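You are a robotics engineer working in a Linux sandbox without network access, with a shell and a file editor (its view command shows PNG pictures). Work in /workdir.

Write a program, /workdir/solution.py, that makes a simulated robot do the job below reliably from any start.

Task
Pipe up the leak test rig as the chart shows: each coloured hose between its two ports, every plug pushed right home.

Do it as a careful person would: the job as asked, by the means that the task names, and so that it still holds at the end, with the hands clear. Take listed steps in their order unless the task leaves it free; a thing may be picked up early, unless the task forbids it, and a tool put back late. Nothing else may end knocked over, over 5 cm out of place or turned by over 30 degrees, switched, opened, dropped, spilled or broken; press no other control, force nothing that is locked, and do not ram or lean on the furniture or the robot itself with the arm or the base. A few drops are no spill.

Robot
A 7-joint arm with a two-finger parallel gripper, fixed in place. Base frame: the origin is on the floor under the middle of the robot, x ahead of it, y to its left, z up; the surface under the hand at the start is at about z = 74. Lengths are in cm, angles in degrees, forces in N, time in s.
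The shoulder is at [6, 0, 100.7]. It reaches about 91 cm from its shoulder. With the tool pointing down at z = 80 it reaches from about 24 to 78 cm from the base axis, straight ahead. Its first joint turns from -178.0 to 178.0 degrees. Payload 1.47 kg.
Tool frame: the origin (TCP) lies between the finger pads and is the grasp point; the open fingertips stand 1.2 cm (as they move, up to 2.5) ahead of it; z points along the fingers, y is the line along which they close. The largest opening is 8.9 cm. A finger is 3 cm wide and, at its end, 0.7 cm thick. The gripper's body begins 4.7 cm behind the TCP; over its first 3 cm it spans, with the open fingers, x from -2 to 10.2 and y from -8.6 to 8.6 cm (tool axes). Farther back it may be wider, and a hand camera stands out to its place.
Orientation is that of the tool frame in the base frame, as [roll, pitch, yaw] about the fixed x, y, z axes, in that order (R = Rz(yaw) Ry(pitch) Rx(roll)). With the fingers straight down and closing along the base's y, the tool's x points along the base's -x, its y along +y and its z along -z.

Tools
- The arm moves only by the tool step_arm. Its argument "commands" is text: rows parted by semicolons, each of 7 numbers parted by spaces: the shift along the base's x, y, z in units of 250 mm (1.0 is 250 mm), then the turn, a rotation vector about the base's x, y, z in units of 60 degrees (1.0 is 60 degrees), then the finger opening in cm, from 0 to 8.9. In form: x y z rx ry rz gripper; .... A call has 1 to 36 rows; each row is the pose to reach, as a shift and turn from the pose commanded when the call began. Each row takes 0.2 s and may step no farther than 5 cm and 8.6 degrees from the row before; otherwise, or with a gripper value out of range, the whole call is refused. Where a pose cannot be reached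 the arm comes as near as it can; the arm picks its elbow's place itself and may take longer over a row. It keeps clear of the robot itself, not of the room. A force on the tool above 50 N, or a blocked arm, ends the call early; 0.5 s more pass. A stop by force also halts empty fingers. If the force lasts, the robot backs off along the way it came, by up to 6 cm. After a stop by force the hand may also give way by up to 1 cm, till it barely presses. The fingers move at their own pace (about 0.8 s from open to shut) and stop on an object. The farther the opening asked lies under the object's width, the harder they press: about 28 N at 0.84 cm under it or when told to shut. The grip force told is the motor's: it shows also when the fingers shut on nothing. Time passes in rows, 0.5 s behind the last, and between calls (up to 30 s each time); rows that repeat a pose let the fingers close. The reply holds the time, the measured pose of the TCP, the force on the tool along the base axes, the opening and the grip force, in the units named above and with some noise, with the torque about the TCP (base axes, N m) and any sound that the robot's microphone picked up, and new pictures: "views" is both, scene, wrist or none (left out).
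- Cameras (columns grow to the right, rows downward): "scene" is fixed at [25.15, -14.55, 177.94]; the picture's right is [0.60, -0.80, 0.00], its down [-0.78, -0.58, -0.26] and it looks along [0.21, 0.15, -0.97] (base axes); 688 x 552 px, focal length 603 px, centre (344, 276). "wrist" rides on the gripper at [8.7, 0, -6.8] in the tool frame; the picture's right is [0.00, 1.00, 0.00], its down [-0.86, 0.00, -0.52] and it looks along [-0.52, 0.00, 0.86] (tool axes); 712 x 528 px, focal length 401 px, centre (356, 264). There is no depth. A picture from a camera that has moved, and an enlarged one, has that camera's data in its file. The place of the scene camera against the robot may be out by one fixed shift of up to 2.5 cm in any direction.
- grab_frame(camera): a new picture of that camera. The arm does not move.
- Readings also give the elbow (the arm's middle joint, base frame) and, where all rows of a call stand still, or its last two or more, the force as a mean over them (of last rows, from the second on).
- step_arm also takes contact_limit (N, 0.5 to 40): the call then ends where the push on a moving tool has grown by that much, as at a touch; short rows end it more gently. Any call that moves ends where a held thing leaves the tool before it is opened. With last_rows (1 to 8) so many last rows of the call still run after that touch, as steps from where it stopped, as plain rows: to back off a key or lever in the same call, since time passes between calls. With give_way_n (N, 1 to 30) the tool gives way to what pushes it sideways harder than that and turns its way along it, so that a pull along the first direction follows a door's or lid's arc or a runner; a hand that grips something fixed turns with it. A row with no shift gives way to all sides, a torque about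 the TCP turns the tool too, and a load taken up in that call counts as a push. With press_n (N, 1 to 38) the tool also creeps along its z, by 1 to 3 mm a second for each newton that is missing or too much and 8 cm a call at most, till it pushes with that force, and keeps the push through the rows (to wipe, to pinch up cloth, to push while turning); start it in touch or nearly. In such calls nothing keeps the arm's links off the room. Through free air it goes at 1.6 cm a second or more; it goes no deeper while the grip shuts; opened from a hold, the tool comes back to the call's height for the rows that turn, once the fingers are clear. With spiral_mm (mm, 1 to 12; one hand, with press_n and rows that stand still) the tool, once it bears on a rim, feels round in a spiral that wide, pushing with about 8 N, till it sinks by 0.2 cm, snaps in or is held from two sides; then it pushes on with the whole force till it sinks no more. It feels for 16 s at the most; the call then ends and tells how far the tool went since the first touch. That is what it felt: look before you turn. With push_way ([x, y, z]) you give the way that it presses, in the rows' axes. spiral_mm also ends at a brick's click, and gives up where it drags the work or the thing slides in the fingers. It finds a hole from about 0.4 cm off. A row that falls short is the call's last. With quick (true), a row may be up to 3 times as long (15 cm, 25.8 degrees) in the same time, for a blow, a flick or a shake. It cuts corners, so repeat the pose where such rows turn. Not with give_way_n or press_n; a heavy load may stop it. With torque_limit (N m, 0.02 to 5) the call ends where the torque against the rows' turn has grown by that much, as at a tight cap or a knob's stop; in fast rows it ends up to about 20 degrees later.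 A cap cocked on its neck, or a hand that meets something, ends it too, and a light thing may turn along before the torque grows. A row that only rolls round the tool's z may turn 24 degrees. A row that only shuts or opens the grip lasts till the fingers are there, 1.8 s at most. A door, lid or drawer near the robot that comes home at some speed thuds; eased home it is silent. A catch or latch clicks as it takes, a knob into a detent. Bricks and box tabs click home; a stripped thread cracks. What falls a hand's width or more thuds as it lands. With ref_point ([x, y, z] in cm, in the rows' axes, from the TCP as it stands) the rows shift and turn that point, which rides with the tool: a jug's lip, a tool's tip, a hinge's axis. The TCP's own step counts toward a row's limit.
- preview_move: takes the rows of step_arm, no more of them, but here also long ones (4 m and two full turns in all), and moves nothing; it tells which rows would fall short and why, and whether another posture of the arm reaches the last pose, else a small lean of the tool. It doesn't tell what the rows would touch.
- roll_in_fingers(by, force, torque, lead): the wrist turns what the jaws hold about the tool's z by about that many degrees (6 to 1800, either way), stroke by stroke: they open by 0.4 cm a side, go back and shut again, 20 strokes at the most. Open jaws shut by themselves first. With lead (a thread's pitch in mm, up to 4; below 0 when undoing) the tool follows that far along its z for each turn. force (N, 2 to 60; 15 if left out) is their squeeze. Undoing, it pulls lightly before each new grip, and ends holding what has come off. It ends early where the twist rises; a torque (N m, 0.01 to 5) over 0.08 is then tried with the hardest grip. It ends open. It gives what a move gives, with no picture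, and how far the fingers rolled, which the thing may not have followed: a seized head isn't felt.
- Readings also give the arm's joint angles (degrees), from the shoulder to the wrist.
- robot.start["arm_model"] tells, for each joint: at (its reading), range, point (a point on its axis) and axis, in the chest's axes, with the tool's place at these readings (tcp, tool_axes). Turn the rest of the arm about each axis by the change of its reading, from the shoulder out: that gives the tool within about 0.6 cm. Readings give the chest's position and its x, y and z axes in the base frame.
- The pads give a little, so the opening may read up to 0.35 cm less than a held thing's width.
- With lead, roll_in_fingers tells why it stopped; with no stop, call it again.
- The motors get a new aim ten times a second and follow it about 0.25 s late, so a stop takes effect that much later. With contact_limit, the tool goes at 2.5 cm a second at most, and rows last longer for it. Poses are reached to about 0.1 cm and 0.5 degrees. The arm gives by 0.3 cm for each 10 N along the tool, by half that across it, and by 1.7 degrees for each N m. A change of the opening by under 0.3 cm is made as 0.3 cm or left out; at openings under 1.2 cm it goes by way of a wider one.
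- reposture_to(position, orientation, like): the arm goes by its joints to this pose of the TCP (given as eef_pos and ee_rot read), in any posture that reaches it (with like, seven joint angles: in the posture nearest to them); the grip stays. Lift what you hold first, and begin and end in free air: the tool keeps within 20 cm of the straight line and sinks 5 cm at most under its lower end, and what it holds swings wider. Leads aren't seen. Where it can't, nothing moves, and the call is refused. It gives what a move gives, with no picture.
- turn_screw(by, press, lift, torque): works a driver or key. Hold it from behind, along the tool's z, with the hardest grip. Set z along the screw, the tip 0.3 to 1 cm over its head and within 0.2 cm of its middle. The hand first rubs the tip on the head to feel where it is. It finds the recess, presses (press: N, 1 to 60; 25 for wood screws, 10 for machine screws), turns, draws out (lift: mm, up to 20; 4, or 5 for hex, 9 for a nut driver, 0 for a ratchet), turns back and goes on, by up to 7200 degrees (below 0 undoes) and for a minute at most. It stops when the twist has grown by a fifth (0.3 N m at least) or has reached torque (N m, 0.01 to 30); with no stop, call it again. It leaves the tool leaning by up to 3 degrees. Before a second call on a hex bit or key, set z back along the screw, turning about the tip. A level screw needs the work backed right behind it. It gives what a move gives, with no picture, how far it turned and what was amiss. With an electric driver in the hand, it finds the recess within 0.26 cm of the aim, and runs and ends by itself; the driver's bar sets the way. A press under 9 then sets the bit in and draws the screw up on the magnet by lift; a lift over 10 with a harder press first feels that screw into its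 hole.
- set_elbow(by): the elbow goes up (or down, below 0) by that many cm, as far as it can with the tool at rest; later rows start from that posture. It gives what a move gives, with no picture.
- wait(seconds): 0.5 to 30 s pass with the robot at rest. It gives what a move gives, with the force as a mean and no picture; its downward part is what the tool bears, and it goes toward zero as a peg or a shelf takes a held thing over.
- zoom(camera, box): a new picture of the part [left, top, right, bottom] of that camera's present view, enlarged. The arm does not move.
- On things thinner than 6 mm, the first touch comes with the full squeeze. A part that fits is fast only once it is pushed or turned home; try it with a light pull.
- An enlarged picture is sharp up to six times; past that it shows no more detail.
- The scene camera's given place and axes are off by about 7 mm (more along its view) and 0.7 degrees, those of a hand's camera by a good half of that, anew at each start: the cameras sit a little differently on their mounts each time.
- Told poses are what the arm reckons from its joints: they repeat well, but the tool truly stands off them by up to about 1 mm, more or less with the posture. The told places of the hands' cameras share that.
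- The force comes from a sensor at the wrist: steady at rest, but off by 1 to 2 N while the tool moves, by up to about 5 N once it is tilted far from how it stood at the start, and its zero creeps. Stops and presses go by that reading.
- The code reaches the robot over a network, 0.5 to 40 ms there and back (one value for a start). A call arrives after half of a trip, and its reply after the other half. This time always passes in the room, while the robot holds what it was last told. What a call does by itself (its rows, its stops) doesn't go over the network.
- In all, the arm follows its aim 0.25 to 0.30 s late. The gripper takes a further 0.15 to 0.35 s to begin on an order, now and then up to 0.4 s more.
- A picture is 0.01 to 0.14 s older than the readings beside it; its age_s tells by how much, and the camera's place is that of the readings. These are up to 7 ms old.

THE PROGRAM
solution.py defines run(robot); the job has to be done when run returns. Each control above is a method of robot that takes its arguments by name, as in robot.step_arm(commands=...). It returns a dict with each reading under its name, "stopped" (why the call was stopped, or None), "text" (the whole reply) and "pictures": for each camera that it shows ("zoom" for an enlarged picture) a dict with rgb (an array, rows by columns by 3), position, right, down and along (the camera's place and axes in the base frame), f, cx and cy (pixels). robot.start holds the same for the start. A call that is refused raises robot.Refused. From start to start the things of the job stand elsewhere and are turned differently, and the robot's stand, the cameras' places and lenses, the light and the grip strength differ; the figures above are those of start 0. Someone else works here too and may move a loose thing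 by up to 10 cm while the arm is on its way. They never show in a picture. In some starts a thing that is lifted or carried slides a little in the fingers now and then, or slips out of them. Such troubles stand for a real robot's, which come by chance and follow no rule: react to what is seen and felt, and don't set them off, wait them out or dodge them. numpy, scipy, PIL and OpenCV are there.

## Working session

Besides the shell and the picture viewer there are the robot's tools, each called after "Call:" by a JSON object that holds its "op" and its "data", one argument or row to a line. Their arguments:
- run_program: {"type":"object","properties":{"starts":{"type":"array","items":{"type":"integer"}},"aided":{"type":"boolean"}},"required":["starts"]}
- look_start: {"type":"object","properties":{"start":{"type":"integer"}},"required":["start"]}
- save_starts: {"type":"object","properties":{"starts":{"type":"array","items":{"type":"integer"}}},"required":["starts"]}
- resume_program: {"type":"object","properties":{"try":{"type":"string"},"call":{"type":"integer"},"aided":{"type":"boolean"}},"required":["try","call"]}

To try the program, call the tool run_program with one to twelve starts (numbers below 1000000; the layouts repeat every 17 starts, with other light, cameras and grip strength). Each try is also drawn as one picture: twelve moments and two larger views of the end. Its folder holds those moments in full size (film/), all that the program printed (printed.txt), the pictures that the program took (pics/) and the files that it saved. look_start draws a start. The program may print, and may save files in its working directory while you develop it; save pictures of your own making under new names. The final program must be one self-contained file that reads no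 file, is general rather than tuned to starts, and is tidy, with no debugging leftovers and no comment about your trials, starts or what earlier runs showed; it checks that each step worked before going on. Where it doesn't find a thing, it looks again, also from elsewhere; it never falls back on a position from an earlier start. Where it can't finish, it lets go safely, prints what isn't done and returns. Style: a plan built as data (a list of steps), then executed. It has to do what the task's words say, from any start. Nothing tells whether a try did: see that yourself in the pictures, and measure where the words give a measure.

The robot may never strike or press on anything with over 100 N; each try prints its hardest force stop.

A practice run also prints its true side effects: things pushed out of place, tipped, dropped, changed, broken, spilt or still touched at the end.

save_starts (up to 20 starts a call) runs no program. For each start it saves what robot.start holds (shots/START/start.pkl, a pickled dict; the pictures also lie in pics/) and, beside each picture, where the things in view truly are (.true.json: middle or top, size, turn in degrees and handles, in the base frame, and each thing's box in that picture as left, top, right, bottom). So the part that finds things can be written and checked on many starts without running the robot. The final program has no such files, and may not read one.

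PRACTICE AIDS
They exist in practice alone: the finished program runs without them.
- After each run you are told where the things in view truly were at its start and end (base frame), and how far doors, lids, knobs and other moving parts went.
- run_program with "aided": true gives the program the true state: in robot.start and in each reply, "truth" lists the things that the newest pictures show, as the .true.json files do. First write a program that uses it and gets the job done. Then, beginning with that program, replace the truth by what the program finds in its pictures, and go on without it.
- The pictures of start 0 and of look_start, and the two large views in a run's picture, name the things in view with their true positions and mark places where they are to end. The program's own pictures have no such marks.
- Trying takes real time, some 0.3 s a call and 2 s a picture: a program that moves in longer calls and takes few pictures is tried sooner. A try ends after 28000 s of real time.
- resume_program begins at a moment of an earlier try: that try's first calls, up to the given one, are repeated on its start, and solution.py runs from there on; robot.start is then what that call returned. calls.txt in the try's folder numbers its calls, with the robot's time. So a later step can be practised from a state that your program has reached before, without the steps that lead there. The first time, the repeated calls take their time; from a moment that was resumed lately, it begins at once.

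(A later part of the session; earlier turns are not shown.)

```bash
cd /workdir; sed -n 1,380p src/e_job.py
```

```text
STEEP_ANGLES, SHALLOW_ANGLES = (75, 90, 60, 105, 120), (30, 36, 42)
HOIST = 41.0
MISSES = 3
MOST_TWIST = 110.0
FENCE = 1.85
GRIP = np.array([-0.9, 0.0, 1.8])
LEANS = (0, -20, -40, -60, 20, -80)
# Where to dab for a bore, round by round, as places along a sunflower spiral.
DABS = [range(5), range(8), np.arange(0.5, 7), range(8, 17), range(17, 26)]
# How far a plug stands above its seat when it rests on the port's catch.
CATCH = 0.55
SEARCH_SPOTS = [(0, -20), (-30, -16), (28, -16), (-10, -5), (10, -5), (-44, -12), (42, -10), (-28, 4), (28, 4), (0, 8)]
SPOTS_BY_PORT = [(8, -16), (-8, -16), (0, -32), (0, -4), (18, -10), (-18, -10)]


class Job:
    def __init__(self, robot):
        self.arm = Arm(robot)
        self.kin = self.arm.kin
        self.rig = self.room = None
        self.held, self.width, self.weight = None, 0.0, np.zeros(3)
        self.failed = []
        self.hints = {colour: [] for colour in COLOURS}
        self.misses, self.landings = Counter(), Counter()
        self.senses = dict.fromkeys(COLOURS, 1)
        self.proud = {}
        self.bad_leans = {port: [] for port in PORTS}
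        self.order = None
        self.inspected = False

    # Getting about

    def travel(self, p, R):
        """With an empty hand to a pose in free air, over the top where the direct way is not clear."""
        start, goal = self.arm.q, self.kin.posture(p, R, self.arm.q)
        if goal is None:
            raise Trouble("out of reach")
        balls = np.vstack([HAND, finger_balls(self.arm.jaws)])

        def clearance(q):
            return self.room.clearance(*self.kin.forward(q)[:2], balls, arches=True)

        def least_clearance(route):
            return min(clearance(a + t * (b - a)) for a, b in zip([start] + route, route) for t in np.linspace(0, 1, 14))

        lift = np.eye(7)[1]
        routes = ([[goal]] + [[(start + goal) / 2 - k * lift, goal] for k in (12, 25)]
                  + [[start - k * lift, goal - k * lift, goal] for k in (15, 30, 45)])
        enough = min(2.5, clearance(start) - 0.3, clearance(goal) - 0.3)
        route = next((r for r in routes if least_clearance(r) > enough), None) or max(routes, key=least_clearance)
        for q in route[:-1]:
            self.arm.swing(q)
        self.arm.swing(goal, (p, R))
        if np.linalg.norm(self.arm.p - p) > 1.0:
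            raise Trouble("the arm was stopped on its way")

    def is_usable(self, pose):
        p, R = pose
        beside_column = p[2] < self.rig.table + 20 and np.linalg.norm(p[:2]) < 38
        return not beside_column and self.room.is_free(p, R) and self.kin.posture(p, R) is not None

    def view_from(self, pose):
        try:
            self.travel(*pose)
        except Trouble:
            return None
        return self.arm.picture()

    def look(self, target, side, tilt, distance):
        """A picture of `target` from about this side and tilt, or None."""
        for turn, more, farther in sorted(itertools.product((0, -25, 25), (0, 12, 24), (0, 7)), key=lambda o: np.abs(o).sum()):
            pose = viewpoint(target, side + turn, tilt + more, distance + farther)
            picture = self.is_usable(pose) and self.view_from(pose)
            if picture:
                return picture
        return None

    def look_twice(self, target, axis, shift, aslant):
        """Two pictures of `target` from places set across `axis`; `shift` picks other places."""
        bearing, present = azimuth(target - self.kin.shoulder), azimuth(self.arm.R[:, 1]) + 90
        options = [(1.5 * abs(heading(bearing + turn) @ axis) + abs(wrap(present - bearing) - turn) / 150
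                    + rank + (distance - 28) / 8, bearing + turn, tilts, distance)
                   for rank, tilts in enumerate([(-8, 66)] * aslant + [(10, 52), (33, 70)])
                   for turn in range(-120, 121, 30) for distance in (28, 36, 44)]
        usable = ([viewpoint(target, side, tilt, distance) for tilt in tilts] for _, side, tilts, distance in sorted(options))
        usable = list(itertools.islice((poses for poses in usable if all(map(self.is_usable, poses))), shift + 3))
        for poses in (usable[shift:] + usable[:shift])[:3]:
            pictures = [self.view_from(pose) for pose in sorted(poses, key=lambda pose: turn_between(self.arm.R, pose[1]))]
            if all(pictures):
                return pictures
        return []

    # Finding things

    def find_rig(self):
        rig = match_rig(Picture(self.arm.robot.start["pictures"]["wrist"]))
        for tilt, bearing in itertools.product((46, 15), (30, 0, 60, -30, 90, -60)):
            if rig is None:
                pose = viewpoint(self.kin.shoulder * [1, 1, 0] + 58 * heading(bearing) + NOMINAL_TABLE * UP, bearing, tilt, 50)
                q = self.kin.posture(*pose)
                if q is not None:
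                    self.arm.swing(q, pose)
                    rig = match_rig(self.arm.picture())
        if rig is None:
            raise Trouble("the rig was not found")
        self.rig, self.room = rig, Room(rig)

    def survey(self):
        """Measures the rig and the camera, and notes where the hoses lie."""
        self.find_rig()
        back = self.rig.right + 90
        views = [((-4, -5, 4.5), 80, 0, 30), ((-5, -6, 4.5), 60, 55, 25), ((0, -5, 4.5), 0, 55, 32),
                 ((5, -6, 4.5), -60, 55, 25), ((4, -5, 4.5), -80, 0, 30)]
        pictures = [self.look(self.rig.world(spot), back + side, tilt, distance) for spot, side, tilt, distance in views]
        self.rig, self.arm.mount = calibrate(self.rig, [p for p in pictures if p])
        self.room = Room(self.rig)
        pictures = [self.look(self.rig.world((u, -13, 0)), back + side, 45, 42) for u, side in ((28, -25), (-32, 25))]
        pictures = [p for p in pictures if p]
        self.hints = {colour: [plug for p in pictures for plug in find_plugs([p], colour, self.room)] for colour in COLOURS}
        self.order = working_order(pictures, self.hints, self.rig)

    def locate(self, colour, anchor, shift):
        """The loose plugs of a hose, and the pictures that show them."""
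        hints = sorted(self.hints[colour], key=lambda p: -p.score)
        queue = [(np.mean([q.middle for q in hints if np.linalg.norm(q.middle - p.middle) < 10], axis=0), p.axis) for p in hints[:1]]
        if anchor is None:
            spots = [self.rig.world((u, v, 1)) for u, v in SEARCH_SPOTS]
            spots.sort(key=lambda spot: np.linalg.norm(spot - hints[0].middle) if hints else 0)
        else:
            spots = [self.rig.world((PORTS[anchor][0] + u, v, 1)) for u, v in SPOTS_BY_PORT]
        queue += [(spot, np.zeros(3)) for spot in spots]
        followed, doubtful = [], []
        for number in range(len(SEARCH_SPOTS) + 5):
            if not queue:
                break
            target, axis = queue.pop(0)
            pictures = self.look_twice(target, axis, shift + number // 2 % 2, anchor is not None)
            plugs = find_plugs(pictures, colour, self.room) if pictures else []
            if anchor is not None:
                plugs = [p for p in plugs if np.linalg.norm(p.middle - self.rig.port(anchor)) < HOSE_LENGTH]
            if plugs and plugs[0].score > 0.72:
                self.hints[colour] = plugs
                return plugs, pictures
            doubtful += [([p], pictures) for p in plugs if not self.room.is_amid_rig(p.middle, 2.0)]
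            leads = plugs + [plug for p in pictures for plug in find_plugs([p], colour, self.room)]
            for lead in sorted(leads, key=lambda p: self.room.is_amid_rig(p.middle, 2.0)):
                if len(followed) < 4 and all(np.linalg.norm(lead.middle - other) > 5 for other in followed):
                    followed.append(lead.middle)
                    queue.insert(0, (lead.middle, lead.axis))
                    break
        if not doubtful:
            raise Trouble(f"no loose {colour} plug was found")
        return max(doubtful, key=lambda found: found[0][0].score)

    # Holding a plug

    def hover(self, grasp, height):
        """Brings the open fingers to just above a grasp, coming down from at least `height`."""
        spot = grasp.p + 6 * grasp.way
        above = [p for p in spot + np.outer((4, 8, 12, 16), grasp.way) if self.kin.posture(p, grasp.R) is not None]
        if not above:
            raise Trouble("out of reach")
        free = [p for p in above if self.room.is_free(p, grasp.R, 1.0) and p[2] > self.rig.table + height]
        self.travel(free[0] if free else above[-1], grasp.R)
        self.arm.set_jaws(grasp.opening)
        self.arm.move((spot, grasp.R), settle=1)

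    def lower(self, grasp, slack):
        self.arm.move((grasp.p, grasp.R), step=0.5, settle=1, contact_limit=6)
        if np.linalg.norm(self.arm.p - grasp.p) > slack:
            raise Trouble("something is under the fingers")

    def between_pads(self, plug):
        """This plug in the tool frame, as the pads would centre it."""
        return Plug(plug.colour, (plug.middle - self.arm.p) @ self.arm.R * [1, 0, 1], plug.axis @ self.arm.R * [1, 0, 1])

    def shut_on(self, plug):
        self.held = self.between_pads(plug)
        self.arm.set_jaws(0.0)
        self.width = self.arm.opening

    def grip(self, grasp):
        self.lower(grasp, 0.5 if grasp.angle < 50 else 0.75)
        self.shut_on(grasp.plug)
        if not (1.3 < self.width < 1.75 if grasp.angle < 50 else self.width > 0.3):
            raise Trouble("the fingers did not shut on the plug alone")

    def pick(self, grasp, pictures):
        """Takes a loose plug, with two more looks on the way down, as the hand may nudge its hose."""
        arm, room = self.arm, self.room
        self.hover(grasp, 19 if grasp.plug.middle[2] > self.rig.table + 1.3 else 9)
        near = arm.picture()
        plug = follow_plug(fit_plug(grasp.plug, pictures + [near], np.array([1, 1, 1, 2, 2, 2.0]), (0.4, 0.25)), near)
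        aim = grasp.renewed(room.settled(plug))
        if plug.score < 0.6 or not aim.is_clear(room, 0.9, 0.1):
            raise Trouble("the plug is no longer where it was seen")
        arm.move((aim.p + 2.4 * aim.way, aim.R), settle=1)
        nearer = follow_plug(plug, arm.picture())
        if nearer.score > 0.7 and np.linalg.norm(nearer.at(PINCH) - plug.at(PINCH)) > 0.25:
            aim = grasp.renewed(room.settled(nearer))
            arm.move((aim.p + 2.0 * aim.way, aim.R))
        pushed = None if aim.is_clear(room, 0.2, 0.1) else aim.sidestep(room)
        if pushed is not None:
            self.lower(aim, 1.0)
            arm.move((arm.p + 0.1 * UP, arm.R), (np.r_[pushed.p[:2], arm.p[2] + 0.1], pushed.R), step=0.6)
        self.grip(pushed or aim)
        self.hints[plug.colour] = [other for other in self.hints[plug.colour] if other is not grasp.plug]
        arm.move((arm.p + 8 * grasp.way, arm.R), step=2.5)
        self.check_hold()

    def catches_hose(self):
        """Whether another hose runs through the fingers alongside the held plug."""
        picture = self.arm.picture()
        slot = self.held_plug().at(np.linspace(-3, 0.5, 8)[:, None, None]) + np.outer(np.linspace(-0.7, 0.7, 8), self.arm.R[:, 1])
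        return any((sample(picture.share(other), picture.project(slot)).max(axis=1) > 0.5).mean() > 0.7
                   for other in COLOURS if other != self.held.colour)

    def unplug(self, colour, port, lean):
        """Draws a plug out of its port."""
        arm = self.arm
        plug = Plug(colour, self.rig.port(port) + (FACE + self.proud.get(port, 0.0)) * UP, -UP, 1.0)
        grasp = Grasp(plug, SHALLOW_ANGLES[0], -self.rig.right - lean, opening=2.4)
        self.bad_leans[port].append(lean)
        self.hover(grasp, 19)
        arm.move((grasp.p + 2.0 * grasp.way, grasp.R))
        self.grip(grasp)
        if self.catches_hose():
            raise Trouble("another hose is between the fingers")
        self.bad_leans[port].clear()
        self.vacate(port)
        arm.move((arm.p + 3 * UP, arm.R), step=0.4)
        arm.heard = ""
        self.check_hold()

    def vacate(self, port):
        self.room.filled.remove(port)
        self.proud.pop(port, None)

    def holds(self):
        return self.arm.jaws == 0 and self.arm.opening > max(0.2, min(self.width, 1.5) - 0.3)

    def check_hold(self):
        if not self.holds():
            plug = self.held_plug()
            self.hints[plug.colour] = [Plug(plug.colour, plug.middle * [1, 1, 0] + (self.rig.table + 1) * UP, plug.axis, 1.0)]
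            raise Trouble("the plug slipped out")

    def held_angle(self):
        return np.degrees(np.arctan2(self.held.axis[0], self.held.axis[2]))

    def measure_hold(self, least=0.33):
        """Updates how the plug sits between the fingers; returns whether it was seen."""
        seen = fit_held(self.arm.close_up([206, 200, 506, 500]), self.held, self.arm.p, self.arm.R)
        if seen.score > least:
            self.held = seen
        return seen.score > least

    def level_pose(self, middle, side):
        """The tool pose that holds the plug level at `middle`, its tip towards `side`."""
        R = hand_frame(side, 90 - self.held_angle())
        return middle - R @ self.held.middle, R

    def upright_pose(self, tip, side):
        """The tool pose that holds the plug's tip down at `tip`, the hand leaning towards `side`."""
        unyaw = Rotation.from_rotvec(np.cross(self.held.axis, unit(self.held.axis * [1, 0, 1]))).as_matrix()
        R = hand_frame(side, -min(self.held_angle(), 48)) @ unyaw
        return tip - R @ self.held.at(TIP), R

    def reachable(self, p, R):
        """This pose, drawn in towards the robot's comfortable range and turned as far as needed."""
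        for turn, share in itertools.product((0, -20, 20, -45, 45), np.linspace(0, 1, 11)):
            turned = Rotation.from_euler("z", turn, degrees=True).as_matrix() @ R
            wrist = self.kin.wrist(p, turned) * [1, 1, 0]
            nearer = p + share * (40 * unit(wrist) - wrist)
            q = self.kin.posture(nearer, turned)
            if q is not None and q[3] > (45 if p[2] > self.rig.table + 24 else 0):
                return nearer, turned
        raise Trouble("out of reach")

    def carry(self, *poses, **pace):
        self.arm.glide(GRIP, *[self.reachable(*pose) for pose in poses], **pace)
        self.check_hold()
        if self.arm.reading["stopped"]:
            raise Trouble("the hand was stopped while carrying")

    def held_plug(self):
        return Plug(self.held.colour, self.arm.p + self.arm.R @ self.held.middle, self.arm.R @ self.held.axis, 1.0)

    def bearing(self, point):
        """The direction from the shoulder to this point, in the rig's frame."""
        return wrap(azimuth(point - self.kin.shoulder) - self.rig.right)

    def lay_by(self, plug, anchor, roll):
        """The handiest clear place where a plug, held at this wrist roll, would lie fit for a shallow grasp.

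        Also returns how far the plug would then be turned against its hose, if that hangs from `anchor`."""
        rig = self.rig
        here, facing = rig.local(plug.middle)[:2], self.bearing(plug.middle) - roll
        others = np.array([rig.local(p.at(s))[:2] for colour, seen in self.hints.items()
                           for p in seen for s in (0, -1 if colour == plug.colour else -5)] + [(99, 99)])
        options = []
        for spot in itertools.product(range(-42, 43, 3), (-14, -17, -20, -23, -26)):
            middle = rig.world((*spot, BODY_RADIUS))
            crowding = 3 * np.maximum(6 - np.linalg.norm(others - spot, axis=1), 0).sum()
            bearing, way = self.bearing(middle), np.linalg.norm(spot - here)
            for turn in range(-180, 180, 15) if rig.table == self.room.floor_under(middle, 3.0) else ():
                rolled = wrap(bearing - turn)
                effort, twist = way + 0.15 * abs(rolled - roll), 0.0
                if anchor is not None:
                    was, outward = azimuth(here - PORTS[anchor][:2]), np.subtract(spot, PORTS[anchor][:2])
                    twist = abs(wrap(facing - was) + bearing - rolled - facing - wrap(azimuth(outward) - was))
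                    effort = 0.25 * effort + 0.7 * abs(np.linalg.norm(outward) - 17) + 0.3 * twist + 99 * (twist > MOST_TWIST)
                options.append((effort + crowding, twist, Plug(plug.colour, middle, heading(rig.right + turn), 1.0)))
        for _, twist, place in sorted(options, key=lambda option: option[0]):
            grasps = [Grasp(place, angle, 0, skew) for angle, skew in ((30, 0), (36, -15), (36, 15), (90, 0))]
            if all(g.is_clear(self.room) for g in grasps) and all(g.is_in_reach(self.kin) for g in grasps):
                return place, twist
        raise Trouble("there is no place to lay the plug")

    def set_down(self, anchor):
        """Draws the held plug to a place where it can be taken with a shallow grasp."""
        arm, plug = self.arm, self.held_plug()
        place, _ = self.lay_by(plug, anchor, arm.q[6])
        side, before = azimuth(place.axis), place.at(-4)
        height = 3.5 + max(self.room.floor_under(plug.middle + t * (before - plug.middle), 4.0) for t in np.linspace(0, 1, 9))
        height += 7 * self.room.is_amid_rig(plug.middle)
        rise = max(height - plug.middle[2], 0.0) * UP
        self.carry((arm.p + rise, arm.R), self.level_pose(before * [1, 1, 0] + height * UP, side),
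                   self.level_pose(place.middle + 0.9 * UP, side), step=2.5)
        arm.move((arm.p - 0.8 * UP, arm.R), step=0.4, contact_limit=4)
        self.hints[plug.colour] = [place]
        return place

    def regrip(self, place):
        """Leans back to a shallow grasp on a plug just set down; the loosened fingers fence it in. Returns whether it stayed."""
        arm = self.arm
        if not 1.3 < self.width < 1.75 or np.linalg.norm(self.held_plug().middle - place.middle) > 0.7:
            return False
        stages = [Grasp(place, angle) for angle in (105, 90, 75, 60, 48, 36) if angle < self.held_angle() - 5 or angle == 36]
        arm.set_jaws(FENCE)
        if not arm.move(*[(g.p + 0.05 * UP, g.R) for g in stages], settle=1):
            return False
        self.held = self.between_pads(place)
        if not self.measure_hold(0.5):
            return False
        self.held = self.between_pads(self.held_plug())
        grasps = sorted((Grasp(self.held_plug(), angle, opening=FENCE) for angle in SHALLOW_ANGLES), key=lambda g: turn_between(g.R, arm.R))
        grasp = next((g for g in grasps if g.is_clear(self.room, 0.3) and g.is_in_reach(self.kin)), None)
        if grasp is None:
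            return False
        self.grip(grasp)
        arm.move((arm.p + 8 * grasp.way, arm.R), step=2.5)
        self.check_hold()
        return True

    def haul_in(self, plug, anchor):
        """Takes the hose of a plug that hangs over the table's edge and draws it back on to the table."""
        arm, rig = self.arm, self.rig
        u, inward = rig.local(plug.middle)[0], -np.sign(PORTS[anchor][0] + 0.1)
        grasps = (Grasp(Plug(plug.colour, rig.world((u, TABLE_FRONT + back, 0.65)), heading(rig.right + way)), angle, 0, skew, 6.0)
                  for back, skew, angle, way in itertools.product((3, 5, 7), (0, -25, 25), (90, 105, 75, 120, 60), (90, -90)))
        grasp = next((g for g in grasps if g.is_clear(self.room) and g.is_in_reach(self.kin)), None)
        if grasp is None:
            raise Trouble("the hanging hose cannot be reached")
        self.hover(grasp, 19)
        arm.move((grasp.p + 2.0 * grasp.way, grasp.R))
        self.lower(grasp, 1.0)
        arm.set_jaws(0.0)
        if arm.opening < 0.2:
            raise Trouble("the hanging hose was missed")
        goal = rig.world((PORTS[anchor][0] + 12 * inward, -19, 7))
        upright = hand_frame(azimuth(arm.R[:, 1]) + 90)
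        arm.glide(GRIP, self.reachable(arm.p + 5 * UP, arm.R), self.reachable(goal, upright), self.reachable(goal - 3 * UP, upright), step=2.0)
        self.hints[plug.colour] = [Plug(plug.colour, goal - 6 * UP, heading(rig.right - 90), 1.0)]
        self.let_go(UP)

    def let_go(self, way):
        arm = self.arm
```

```bash
cd /workdir; sed -n 381,720p src/e_job.py
```

```text
        arm.set_jaws(2.8)
        self.held = None
        clear = arm.p + 5 * way
        height = max(self.rig.table + (25 if self.room.gaps(clear, arches=True) < 6 and self.room.filled else 14) - clear[2], 5)
        if not arm.move((arm.p + 2.5 * way, arm.R), step=0.5, contact_limit=15):
            arm.set_jaws(1.9)
        arm.move((clear, arm.R), self.reachable(clear + height * UP, arm.R), step=3.0)
        arm.set_jaws(8.9)

    def choose_grasp(self, plugs, pictures, port, anchor):
        """A shallow grasp, fit for plugging in, or where that is too awkward a steep one to move the plug with."""
        colour = plugs[0].colour
        others = plugs + [p for c in COLOURS if c != colour and self.hints[c] for p in find_plugs(pictures, c, self.room)]
        handicaps = {p: 0.0 if anchor else min(min(self.leans(port, 38, self.sense_of(p, plugs)).values()), 9.0) for p in plugs}
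        shallow = best_grasp(handicaps, others, pictures, self.room, self.kin, SHALLOW_ANGLES, self.failed)
        detour = 8.0 if anchor else 4.5
        if shallow is not None and shallow.cost < detour + min(handicaps.values()):
            return shallow
        steep = best_grasp(handicaps, others, pictures, self.room, self.kin, STEEP_ANGLES, self.failed)
        if steep is None or anchor and (self.room.is_amid_rig(steep.plug.middle) or
                                        self.lay_by(steep.plug, anchor, self.kin.posture(steep.p, steep.R)[6])[1] > MOST_TWIST):
            return shallow
        return steep if shallow is None or steep.cost + detour < shallow.cost else shallow

    def sense_of(self, plug, plugs):
        return handedness(plug, plugs) or self.senses[plug.colour]

    def fetch(self, colour, port, anchor):
        """Ends with a loose plug of this hose held in a shallow grasp."""
        misses = self.misses[colour]
        self.misses[colour] += 1
        for _ in range(3):
            plugs, pictures = self.locate(colour, anchor, misses % 3)
            grasp = self.choose_grasp(plugs, pictures, port, anchor)
            if grasp is None and anchor and self.rig.local(plugs[0].middle)[1] < TABLE_FRONT:
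                self.haul_in(plugs[0], anchor)
                continue
            if grasp is None:
                self.misses[colour] += MISSES - 2
                raise Trouble("the plug cannot be reached")
            self.senses[colour] = self.sense_of(grasp.plug, plugs)
            self.failed.append(grasp)
            self.pick(grasp, pictures)
            self.failed.pop()
            if grasp.angle in SHALLOW_ANGLES or self.regrip(self.set_down(anchor)):
                self.misses[colour] = 0
                return
            self.let_go(UP)
        self.misses[colour] += MISSES - 2
        raise Trouble("the plug does not lie fit for a grasp")

    # Plugging in

    def facing(self):
        """The side of the hand's camera in the rig's frame, counted the way round that the wrist can turn."""
        rough = self.bearing(self.arm.p) - self.arm.q[6]
        return rough + wrap(azimuth(self.arm.R[:, 1]) + 90 - self.rig.right - rough)

    def leans(self, port, angle, *senses):
        """How awkward it is for the hand to lean each way at this port: to the right for sense 1, to the left for -1."""
        plug = Plug("", self.rig.port(port) + FACE * UP, -UP)
        costs = {}
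        for sense, lean in itertools.product(senses, LEANS):
            turn = lean if sense > 0 else 180 - lean
            grasp = Grasp(plug, angle, -self.rig.right - turn)
            q = self.kin.posture(grasp.p, grasp.R)
            squeeze = max(0, 1.5 - self.room.clearance(grasp.p, grasp.R))
            costs[turn] = (abs(lean + 5) / 40 + 3 * squeeze + 1.5 * self.room.crowding(port, turn)
                           + 99 * (q is None or abs(q[6]) > 165) + 5 * sum(abs(wrap(2 * (turn - bad))) < 70 for bad in self.bad_leans[port]))
        return costs

    def lean_for(self, port, angle, *senses):
        costs, facing = self.leans(port, angle, *senses), self.facing()
        return min(costs, key=lambda turn: costs[turn] + abs(turn - facing) / 400)

    def take_back(self, colour, anchor, port):
        """Unplugs a hose whose free end cannot be had; returns the lean that turns it to a better lie at `port`."""
        free_end = self.rig.local(self.hints[colour][0].middle) - PORTS[anchor] if self.hints[colour] else heading(-90)
        turn = wrap(-90 - azimuth(free_end))
        if abs(turn) < 70:
            turn = (90, 180)[self.landings[colour] % 2]
        taking, setting = (self.leans(name, SHALLOW_ANGLES[0], 1, -1) for name in (anchor, port))
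        before, after = min(itertools.product(taking, setting),
                            key=lambda pair: taking[pair[0]] + setting[pair[1]] + abs(wrap(pair[1] - pair[0] - turn)) / 20)
        self.misses[colour] = MISSES if len(self.bad_leans[anchor]) % 3 < 2 else 0
        self.unplug(colour, anchor, before)
        self.misses[colour] = 0
        return after

    def lay_free_end(self, colour, port, lean):
        """Lifts a whole hose and lowers it, level as it lay, so that it bends towards the front of the table."""
        arm, rig, sense = self.arm, self.rig, np.sign(90 - lean)
        a, b, _ = rig.local(arm.p)
        u, side = PORTS[port][0], rig.right + 90 - 90 * sense
        self.landings[colour] += 1
        first = (a, b, HOIST) if self.room.is_amid_rig(arm.p, 4.0) else (a, b + 2, 30)
        aloft, down = [(0.9 * a, -20, HOIST), (u + 6 * sense, -19, 38)], [(u + 6 * sense, -19, 26), (u + 4 * sense, -16, 9)]
        self.carry((rig.world(first), arm.R), *[self.level_pose(rig.world(spot), side) for spot in aloft], ease=5)
        self.hints[colour] = [Plug(colour, rig.world((u, -20, 1)), heading(rig.right - 90), 1.0)]
        self.carry(*[self.level_pose(rig.world(spot), side) for spot in down], step=2.5)

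    def bring(self, port, anchor, lean):
        """Carries the held plug to just above its port, round the hose's other end so as not to wind it."""
        rig, facing, (u, v, w) = self.rig, self.facing(), PORTS[port]
        path = [((u + heading(lean)[0], v - 3, w + 7), lean)]
        if anchor is not None:
            a, b, _ = PORTS[anchor]
            begin, end = (90 + wrap(azimuth(np.subtract(spot, PORTS[anchor])) - 90) for spot in (rig.local(self.arm.p), PORTS[port]))
            end = end if v > b else begin + wrap(end - begin)
            self.carry((rig.world((a + 4 * heading(begin)[0], min(b, v) - 6, 21)), self.arm.R))
            shares = np.linspace(0, 1, 2 + int(max(abs(lean - facing), abs(end - begin)) / 60))[1:]
            path = [((a, b, 20) + 6 * heading(begin + t * (end - begin)), facing + t * (lean - facing)) for t in shares]
            path += [((u, v, 17) + 2 * heading(lean), lean)]
        path += [((u, v, w + 4), lean)]
        self.carry(*[self.upright_pose(rig.world(spot), rig.right + turn) for spot, turn in path], step=2.5)

    def press(self, force, aim=None, R=None):
        """One short step towards pushing down with `force`; sideways the grip gives way, or else follows `aim`."""
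        arm, pinch = self.arm, self.held.at(PINCH)
        push, here = arm.force - self.weight, arm.p + arm.R @ pinch
        down = np.clip(0.05 * (force - push[2]), -0.6, 0.4 if push[2] > 3 else 0.3)
        sideways = 0.045 * push if aim is None else 0.03 * push + 0.8 * (aim - here)
        shift = np.r_[np.clip(sideways[:2], -0.3, 0.3), -down]
        if push[2] > 3:
            shift -= 0.25 * down * unit(arm.p * [1, 1, 0])
        spin = np.zeros(3) if R is None else Rotation.from_matrix(R @ arm.R.T).as_rotvec(degrees=True)
        R = Rotation.from_rotvec(spin * 5 / max(np.linalg.norm(spin), 5), degrees=True).as_matrix() @ arm.R
        arm.send([(here + shift - R @ pinch, R)])
        if arm.reading["stopped"] and not self.has_snapped():
            raise Trouble("the hand was stopped at the port")
        return (arm.force - self.weight)[2]

    def unload(self):
        for _ in range(5):
            if (self.arm.force - self.weight)[2] > 4:
                self.press(-3.0)

    def has_snapped(self):
        return "snap" in self.arm.heard

    def sunk(self, mouth):
        """How far the held plug's tip is reckoned to be below a port's mouth."""
        return (mouth - self.held_plug().at(TIP))[2]

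    def line_up(self, mouth, side):
        """Looks how the plug is held and stands it just over the port."""
        arm = self.arm
        if self.sunk(mouth) > -3:
            arm.move((arm.p + (4 + self.sunk(mouth)) * UP, arm.R), step=1.2, settle=1)
        self.check_hold()
        self.measure_hold()
        arm.move(self.upright_pose(mouth + 0.4 * UP - 0.1 * heading(side), side), step=1.2, settle=2)
        self.weight = np.array(arm.reading.get("mean force", arm.force), float)

    def dab(self, mouth, side, places):
        """Feels for the bore with the plug's stem; returns whether it has begun to go in."""
        arm, start, R, rims = self.arm, self.arm.p, self.arm.R, []
        for number, place in enumerate(places):
            spot, rim = start + 0.135 * np.sqrt(place) * heading(side + 42.5 + 137.5 * place), min(rims, default=-0.12)
            if number:
                arm.move((np.r_[arm.p[:2], start[2] + 0.5], R))
            if place:
                arm.move((spot + 0.2 * UP, R), (spot - (rim + 0.25) * UP, R))
            for _ in range(8):
                if self.press(10.0) > 4.5 or self.sunk(mouth) > 1.3:
                    break
            touch, touched = self.sunk(mouth), arm.p
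            promising = rim + 0.17 < touch < 1.3
            for _ in range(3 * promising):
                self.press(18.0)
            deep = self.sunk(mouth) > min(touch + 0.2, rim + 0.45 if rims else 0.75)
            pivoted = np.linalg.norm((arm.p - touched)[:2]) > 0.4
            if self.has_snapped() or promising and deep and not pivoted:
                return True
            self.unload()
            if pivoted or touch > 1.3:
                break
            rims.append(min(touch, 0.3))
        return False

    def rocking(self, mouth, side, slant, count):
        """Places for the pinch, with tool axes, that rock the plug about its stem in a widening spiral round `slant`."""
        pivot, level = mouth - 0.5 * UP, self.arm.R
        stalk = (self.held_plug().at(PINCH) - pivot) * [1, 1, 0] + 2.9 * UP
        for radius in 1.5 * np.sqrt(np.r_[0, 0, 0, 0:count]):
            angle = 2.3 * radius - 3.5
            tilt = radius * (1.15 * np.cos(angle) * heading(side - 90) - 0.85 * np.sin(angle) * heading(side))
            turn = Rotation.from_rotvec(slant + tilt, degrees=True).as_matrix()
            yield pivot + turn @ stalk, turn @ level

    def work_in(self, mouth, side):
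        """Rocks the stem down the bore; returns whether it got as far as the catch, where the plug stands by itself."""
        offset = (self.held_plug().at(PINCH) - mouth) * [1, 1, 0]
        slant = np.degrees(np.cross(offset, UP) / 10 / max(np.linalg.norm(offset), 0.5))
        for number, (aim, R) in enumerate(self.rocking(mouth, side, slant, 20)):
            if self.has_snapped() or number > 3 and self.sunk(mouth) > (0.88 if number < 12 else 0.75):
                return self.has_snapped() or self.sunk(mouth) < 1.6
            self.press(20.0 if number < 4 else 16.0, aim, R)
        return False

    def enter(self, mouth, side):
        for places in DABS:
            self.line_up(mouth, side)
            if self.dab(mouth, side, places) and self.work_in(mouth, side):
                return
            self.unload()
        raise Trouble("the plug does not find the bore")

    def seat(self, mouth, side):
        """Takes the standing plug by its neck and pushes on its shoulder till it has snapped in and is right home."""
        arm = self.arm
        self.unload()
        lift = 0.0 if self.has_snapped() else np.clip(1.5 - self.sunk(mouth), 0, CATCH)
        plug = Plug(self.held.colour, np.r_[self.held_plug().at(PINCH)[:2], mouth[2] + FACE + lift], -UP)
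        grasp = Grasp(plug, SHALLOW_ANGLES[0], -side, shift=NECK_SHIFT)
        arm.set_jaws(2.1)
        arm.move((grasp.p, grasp.R), step=0.7, settle=1)
        self.shut_on(plug)
        if self.width < 0.3 and not self.has_snapped():
            raise Trouble("the plug fell out of the bore")
        for number, (aim, R) in enumerate(self.rocking(mouth, side, np.zeros(3), 18)):
            snapped = self.has_snapped()
            if self.press(min(22 + number, 32), aim, R) > 15 and snapped or self.sunk(mouth) > 2.4:
                break

    def push_home(self, port, side):
        arm, mouth = self.arm, self.rig.port(port)
        arm.heard = arm.heard.replace("snap", "")
        try:
            self.enter(mouth, side)
            self.seat(mouth, side)
        finally:
            self.unload()
        self.room.filled.add(port)
        snapped = self.has_snapped()
        self.let_go(unit(heading(side) + 0.8 * UP))
        if not snapped:
            self.proud[port] = CATCH
            self.bad_leans[port].append(side - self.rig.right)
            raise Trouble("the plug did not snap in")

    # The steps of the plan

    def connect(self, colour, port, other):
        """Puts a plug of this hose into `port`; a free end that cannot be had is first laid out anew."""
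        anchor = other if other in self.room.filled else None
        self.inspected = False
        try:
            if port in self.proud:
                lean = self.lean_for(port, SHALLOW_ANGLES[0], 1, -1)
                self.unplug(colour, port, lean)
            elif anchor is not None and self.misses[colour] >= MISSES:
                port, taken, anchor = min(port, anchor, key=lambda name: PORTS[name][1]), anchor, None
                lean = self.take_back(colour, taken, port)
            else:
                self.fetch(colour, port, anchor)
                lean = self.lean_for(port, self.held_angle(), *((1, -1) if anchor else (self.senses[colour],)))
            if anchor is None:
                self.lay_free_end(colour, port, lean)
            self.bring(port, anchor, lean)
            self.push_home(port, self.rig.right + lean)
            if anchor is not None:
                self.hints[colour] = []
        except Trouble:
            self.recover(anchor)
            raise
        finally:
            if "pop" in self.arm.heard or port in self.proud:
                self.check_ports(doubt=True)

    def recover(self, anchor):
        """Empties the hand after a setback."""
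        try:
            if self.held is not None and self.holds() and not self.room.is_at_plug(self.held_plug().middle):
                self.arm.move((self.arm.p + 6 * UP, self.arm.R), step=1.5)
                self.set_down(anchor)
        finally:
            if self.arm.jaws < 8:
                self.let_go(UP)

    def check_ports(self, doubt):
        """Looks whether the plugs that were put in are still there, and right home."""
        self.arm.heard = ""
        views = [((7, -5, 6), -35, -20, 34), ((0, -5, 6), 90, 62, 30), ((-7, -5, 6), 215, -20, 34)]
        pictures = [self.look(self.rig.world(spot), self.rig.right + side, tilt, distance) for spot, side, tilt, distance in views]
        for colour, *ports in CHART:
            for port in self.room.filled.intersection(ports):
                lift, look = standing_lift([p for p in pictures if p], colour, self.rig.port(port))
                if look < (1.08 if doubt else 0.85):
                    self.vacate(port)
                elif lift > (0.4 if doubt else 0.65):
                    self.proud[port] = lift

    def inspect(self):
        self.check_ports(doubt="pop" in self.arm.heard)
        self.inspected = True

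    def stand_clear(self):
        if self.rig is not None:
            self.travel(*self.reachable(self.rig.world((0, -18, 36)), hand_frame(self.rig.right + 90)))

    def is_done(self, name, *arguments):
        if name == "connect":
            return arguments[1] in self.room.filled and arguments[1] not in self.proud
        return self.order is not None if name == "survey" else self.inspected


TRIES, TIME_LIMIT = 16, 4000.0


def make_plan(order):
    """Each hose goes first to its front port and then to its back port."""
    return ([("connect", colour, *ports) for colour, front, back in order for ports in ((front, back), (back, front))]
            + [("inspect",)])


def execute(job, plan):
    """Takes the first step of the plan that is not done, again and again; returns the steps left undone."""
    tries = Counter()
    while job.arm.reading["clock"] < TIME_LIMIT:
        step = next((s for s in plan if tries[s] < TRIES and not job.is_done(*s)), None)
        if step is None:
            break
        tries[step] += 1
        try:
            getattr(job, step[0])(*step[1:])
        except Trouble as trouble:
            print(f"{' '.join(step[:3])}: {trouble}")
    return [step for step in plan if not job.is_done(*step)]


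def run(robot):
    job = Job(robot)
    left = execute(job, [("survey",)])
    left = left + make_plan(CHART) if left else execute(job, make_plan(job.order))
    try:
        job.stand_clear()
    except Trouble as trouble:
        print(f"stand clear: {trouble}")
    print("Not done: " + "; ".join(" ".join(step[:3]) for step in left) if left else "All five hoses are piped up.")
```

```bash
cd /workdir; cat spy.py; cat tr.sh; cat t14.py; cat load.py; cat solution.py
```

```text
"""dev harness: logs every call and the job's steps, with the truth where there is one"""
import time,pickle,numpy as np,traceback,cv2
class Watchdog(BaseException): pass
SKIP=('stopped','text','clock','eef_pos','ee_rot','wrist_force','moment','opening','grip_force','joint angles','elbow','chest position','chest axes','pictures','truth',"joints allow a turn about the tool's z of",'mean force','stops so far')
class Spy:
    def __init__(s,robot,calls,secs):
        s._r=robot; s._n=calls; s._t0=time.time(); s._t=s._t0+secs; s.start=robot.start; s.Refused=robot.Refused
        s.f=open('trace.txt','w'); s.k=0; s.truth={}; s.log=[]; s.tag=''; s.last=robot.start
    def note(s,*a): print(*a,file=s.f,flush=True)
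    def __getattr__(s,k):
        f=getattr(s._r,k)
        def g(**kw):
            s._n-=1
            if s._n<0 or time.time()>s._t: raise Watchdog('watchdog')
            try: r=f(**kw)
            except s.Refused as e:
                s.note('   REFUSED',k,str(e)[:200]); raise
            s.k+=1
            if r.get('pictures'):
                if r.get('truth'):
                    for n in {t['name'] for t in r['truth']}: s.truth[n]=[t for t in r['truth'] if t['name']==n]
                for key,pic in r['pictures'].items():
                    d=dict(pic); d['rgb']=cv2.imencode('.png',d['rgb'])[1]
                    d.update(tag=f"{s.k} {s.tag}",cam=kw.get('camera'),key=key,truth=r.get('truth'),eef=s.last['eef_pos'],rot=s.last['ee_rot'],opening=s.last['opening']); s.log.append(d)
                s.note(f'   {s.k} pic#{len(s.log)-1}',k,kw.get('camera'))
            else:
                s.last=r
                opt={a:b for a,b in kw.items() if a not in('commands','position','orientation','like')}
                s.note(f'   {s.k}',k[:6],kw.get('commands','').count(';')+1,opt or '',r['clock'],r['eef_pos'],np.round(r['ee_rot']).astype(int).tolist(),'F',r['wrist_force'],'M',r['moment'],'op',r['opening'],'q',np.round(r['joint angles']).astype(int).tolist(),r['stopped'] or '',{a:b for a,b in r.items() if a not in SKIP} or '')
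                if 'press_n' in kw: s.note('      TEXT',r['text'].replace('\n',' | ')[-420:])
            return r
        return g
def fmt(v,n=2): return '['+' '.join(f'{x:.{n}f}' for x in v)+']'
def go(S,robot,calls=700,secs=1500,scene=True,plan=None,setup=None):
    spy=Spy(robot,calls,secs); J=S.Job; state={}
    def terr(job,plug):
        tt=spy.truth.get(plug.colour+' hose plug') or []
        if not tt: return ''
        t=min(tt,key=lambda t:np.linalg.norm(t['centre']-plug.middle))
        return f"err{fmt(plug.middle-t['centre'])} yaw{S.wrap(S.azimuth(plug.axis)-t['yaw']+90):.0f} tilt{np.degrees(np.arccos(abs(plug.axis[2]))):.0f}/{t['tilt']}"
    def desc(job,p): return f"{p.colour} {fmt(job.rig.local(p.middle),1)} az{S.wrap(S.azimuth(p.axis)-job.rig.right):.0f} dip{-np.degrees(np.arcsin(p.axis[2])):.0f} s{p.score:.2f} {terr(job,p)}"
    def shot(job,point,k=2.2):
        if not scene: return
        c=robot.start['pictures']['scene']; d=np.asarray(point)-c['position']; z=d@c['along']
        u,v=c['cx']+c['f']*(d@c['right'])/z,c['cy']+c['f']*(d@c['down'])/z; h,w=c['rgb'].shape[:2]
        k=max(1,z/c['f']*w/(110/k)); a,b=w/2/k,h/2/k; u=np.clip(u,a,w-a); v=np.clip(v,b,h-b)
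        spy.zoom(camera='scene',box=[int(u-a),int(v-b),int(u+a),int(v+b)])
    def wrap(name,before=None,after=None):
        if not hasattr(J,name): return
        f=getattr(J,name)
        def g(job,*a,**kw):
            state['job']=job; old=spy.tag; spy.tag=name
            spy.note('>',name,*[x for x in a if isinstance(x,(str,int,float,type(None)))],before(job,*a) if before else '')
            try: r=f(job,*a,**kw)
            except S.Trouble as e:
                spy.note('!',name,e)
                if name in('pick','push_home','bring','set_down','lay_free_end','unplug','locate','haul_in','regrip'): spy.tag='FAIL '+name; shot(job,job.arm.p,3)
                raise
            finally: spy.tag=old
            if after: spy.tag='/'+name; spy.note('<',name,after(job,r,*a) or ''); spy.tag=old
            return r
        setattr(J,name,g)
    def world_held(job): return S.Plug(job.held.colour,job.arm.p+job.arm.R@job.held.middle,job.arm.R@job.held.axis,job.held.score)
    def held(job): return f"held {fmt(job.held.middle)} ang{job.held_angle():.1f} y{job.held.axis[1]:.3f} s{job.held.score:.2f}"
    def after_survey(job,r):
        pickle.dump((job.rig.origin,job.rig.right,job.arm.mount),open('rig.pkl','wb'))
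        return f"{fmt(job.rig.origin)} {job.rig.right:.1f} order {[c for c,_,_ in job.order]} mount{fmt(job.arm.mount[:3])}{fmt(np.degrees(job.arm.mount[3:]))}\n"+'\n'.join('    '+desc(job,p) for c in job.hints.values() for p in c)
    wrap('survey',None,after_survey); wrap('connect',None,lambda job,r,*a: shot(job,job.rig.world((0,-10,3)),1.6))
    wrap('locate',None,lambda job,r,*a:' | '.join(desc(job,p) for p in r[0]))
    wrap('pick',lambda job,g,*a:f"angle{g.angle} roll{g.roll} skew{g.skew} op{g.opening} sh{g.shift} cost{g.cost:.1f} {fmt(job.rig.local(g.plug.middle),1)}",lambda job,r,*a:held(job))
    wrap('measure_hold',lambda job,*a:state.update(prior=world_held(job)) or held(job),lambda job,r,*a:held(job)+' '+terr(job,world_held(job))+' prior '+terr(job,state['prior']))
    wrap('bring',None,lambda job,r,*a:(shot(job,job.arm.p,2.2),f'lean {a[2]}')[1])
    wrap('regrip',None,lambda job,r,*a:(shot(job,job.arm.p,3) if not r else 0,f'{r} w{job.width}')[1])
    wrap('set_down',None,lambda job,r,*a:f'{fmt(job.rig.local(r.middle),0)} az{S.wrap(S.azimuth(r.axis)-job.rig.right):.0f}')
    wrap('haul_in',None,lambda job,r,*a:(shot(job,job.arm.p,2.2),'')[1])
    ss=S.Grasp.sidestep
    def side(g,room):
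        r=ss(g,room)
        if spy.tag=='pick': spy.note('  side',r and round(np.linalg.norm(r.p-g.p),1))
        return r
    S.Grasp.sidestep=side
    for n in('push_home','recover','let_go','inspect','stand_clear','unplug','check_ports','fetch'): wrap(n)
    wrap('lay_free_end',None,lambda job,r,c,*a:(shot(job,job.arm.p,2.2),'')[1])
    def kk(job,*a): state.update(k=spy.k); return ''
    wrap('enter',kk,lambda job,r,m,*a:f"sunk {job.sunk(m):.2f}{'S'*job.has_snapped()} n{spy.k-state['k']}")
    wrap('seat',kk,lambda job,r,m,*a:f"{job.sunk(m):.2f} w{job.width} F{job.arm.force[2]:.0f} n{spy.k-state['k']}")
    fp=S.follow_plug
    def follow(p,pic):
        r=fp(p,pic); spy.note(f'  f{np.linalg.norm(r.at(-.9)-p.at(-.9)):.1f}/{r.score:.2f}'); return r
    S.follow_plug=follow
    sl=S.standing_lift
    def lift(pics,colour,mouth):
        r=sl(pics,colour,mouth); tt=spy.truth.get(colour+' hose plug') or []
        t=min(tt,key=lambda t:np.linalg.norm(t['centre']-mouth),default=None)
        spy.note('  lift',colour,fmt(r),t and (fmt(t['centre']-mouth-[0,0,.9]),t['tilt'])); return r
    S.standing_lift=lift
    if plan: mp=S.make_plan; S.make_plan=lambda order: plan(mp(order))
    if setup: setup(S,spy)
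    try: S.run(spy)
    except Watchdog: print('WATCHDOG')
    except Exception: print(traceback.format_exc()[-900:])
    pickle.dump(spy.log,open('log.pkl','wb'))
    job=state.get('job')
    print('filled',job and job.room and len(job.room.filled),job and job.proud,'clock',spy.last['clock'],'calls',spy.k,'real',round(time.time()-spy._t0))
#!/bin/bash
# short view of a trace
grep -v '^   [0-9]' $1/trace.txt | grep -v '^> \(locate\|lay_free\|let_go\|push_home\|recover\|measure\|bring\|survey\|enter\|work_in\|seat\|fetch\|stand\|inspect\|set_down\|regrip\)\|^    [a-z]\|^< connect\|^< lay_free\|REFUSED\|^< pick\|^< bring lean 0\|^! \(connect\|push_home\)\|TEXT' | sed -e 's/ prior err.*//' -e 's/^< measure_hold held//' -e 's/^< locate//' -e 's/^> pick/  pick/' -e 's/ err\[[^]]*\] yaw[-0-9]* tilt[0-9]*\/[0-9]* |/ |/' -e '/ az/s/ err\[.*//' -e 's/ yaw[-0-9]* tilt[0-9]*\// T/' -e 's/angle/a/;s/ roll/ r/;s/ skew/ k/;s/ op3.0//;s/ sh0.0//;/pick a/s/ \[.*//' -e 's/^< enter sunk/  enter/;s/^< work_in/  in/;s/^< seat/  seat/;s/^< bring//' -e 's/^> connect \([a-z]*\) \([A-Z]*\) .*/\n\2:/' | grep -v '^  lift' | tr '\n' '~' | sed -e 's/~~/\n/g' -e 's/~ */; /g' | cut -c1-${2:-900}; echo
"""offline smoke test with a kinematic stand-in robot"""
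import sys,pickle,numpy as np,time,sheet
from load import load; S=load()
from scipy.spatial.transform import Rotation as Ro
run=sys.argv[1]; st=pickle.load(open(f"shots/{int(run.split('start')[1])%17}/start.pkl",'rb'))
class Fake:
    class Refused(Exception): pass
    def __init__(s): s.start=st; s.r=dict(st); s.r['stopped']=None; s.kin=S.Kinematics(st); s.n=0
    def put(s,p,R,q=None):
        q=q if q is not None else s.kin.solve(p,R,s.r['joint angles'])
        if q is None: print('   unreachable',np.round(rig.local(p),1),round(np.linalg.norm(s.kin.wrist(p,R)),1),np.round(s.r['joint angles']),round(S.azimuth(R[:,2])-rig.right),round(R[2,2],2)); q=s.kin.posture(p,R); q=s.r['joint angles'] if q is None else q
        s.r.update({'eef_pos':p,'ee_rot':Ro.from_matrix(R).as_euler('xyz',degrees=True),'joint angles':q})
    def step_arm(s,commands,**k):
        p,R=np.array(s.r['eef_pos']),Ro.from_euler('xyz',s.r['ee_rot'],degrees=True).as_matrix()
        for row in commands.split(';'):
            x=np.array(row.split(),float); s.put(p+25*x[:3],Ro.from_rotvec(60*x[3:6],degrees=True).as_matrix()@R); s.r['opening']=max(x[6],1.48)
        return dict(s.r)
    def reposture_to(s,position,orientation,like):
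        s.put(np.array(position),Ro.from_euler('xyz',orientation,degrees=True).as_matrix(),np.array(like)); return dict(s.r)
o,r,m=pickle.load(open(run+'/rig.pkl','rb')); rig=S.Rig(o,r)
job=S.Job(Fake()); job.rig,job.room=rig,S.Room(rig)
L=sheet.read(run); pairs=[i for i in range(len(L)-1) if 'locate' in L[i]['tag'] and 'locate' in L[i+1]['tag'] and 'locate' not in L[i-1]['tag']]
pics=[S.Picture(L[i],m) for i in(pairs[0],pairs[0]+1)]
for c in S.COLOURS:
    plugs=S.find_plugs(pics,c,job.room)
    if not plugs: continue
    port=[f for k,f,b in S.CHART if k==c][0]; back=[b for k,f,b in S.CHART if k==c][0]
    t=time.time(); g=job.choose_grasp(plugs,pics,port,None); print(c,g.angle,g.roll,g.skew,g.opening,round(g.cost,1),round(time.time()-t,1))
    job.senses[c]=job.sense_of(g.plug,plugs); job.hover(g,9); job.grip(g)
    if g.angle>50: job.put_down(None); g=S.Grasp(job.hints[c][0],30); job.hover(g,9); job.grip(g)
    lean=job.lean_for(port,job.held_angle(),job.senses[c]); job.lay_free_end(c,port,lean); job.bring(port,None,lean); print(' lean',lean)
    job.room.filled={port}; job.let_go(S.UP); lean=job.take_back(c,port,port); print(' back',lean); job.lay_free_end(c,port,lean); job.bring(port,None,lean)
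    job.room.filled={port}; job.put_down(port); print(' put',rig.local(job.hints[c][0].middle).round(1),S.wrap(S.azimuth(job.hints[c][0].axis)-r).round())
    g=S.Grasp(job.hints[c][0],30); job.hover(g,9); job.grip(g); lean=job.lean_for(back,32,1,-1); job.bring(back,port,lean); print(' lean',lean); job.let_go(S.UP); job.room.filled=set()
import glob,sys,types
def load():
    m=types.ModuleType('sol'); sys.modules['sol']=m
    exec(compile(''.join(open(f).read() for f in sorted(glob.glob('/workdir/src/*.py'))),'sol','exec'),m.__dict__); return m
import sys
sys.path.insert(0,'/workdir')
from load import load; S=load()
import spy
def run(robot): spy.go(S,robot,calls=1500,secs=2500)
```

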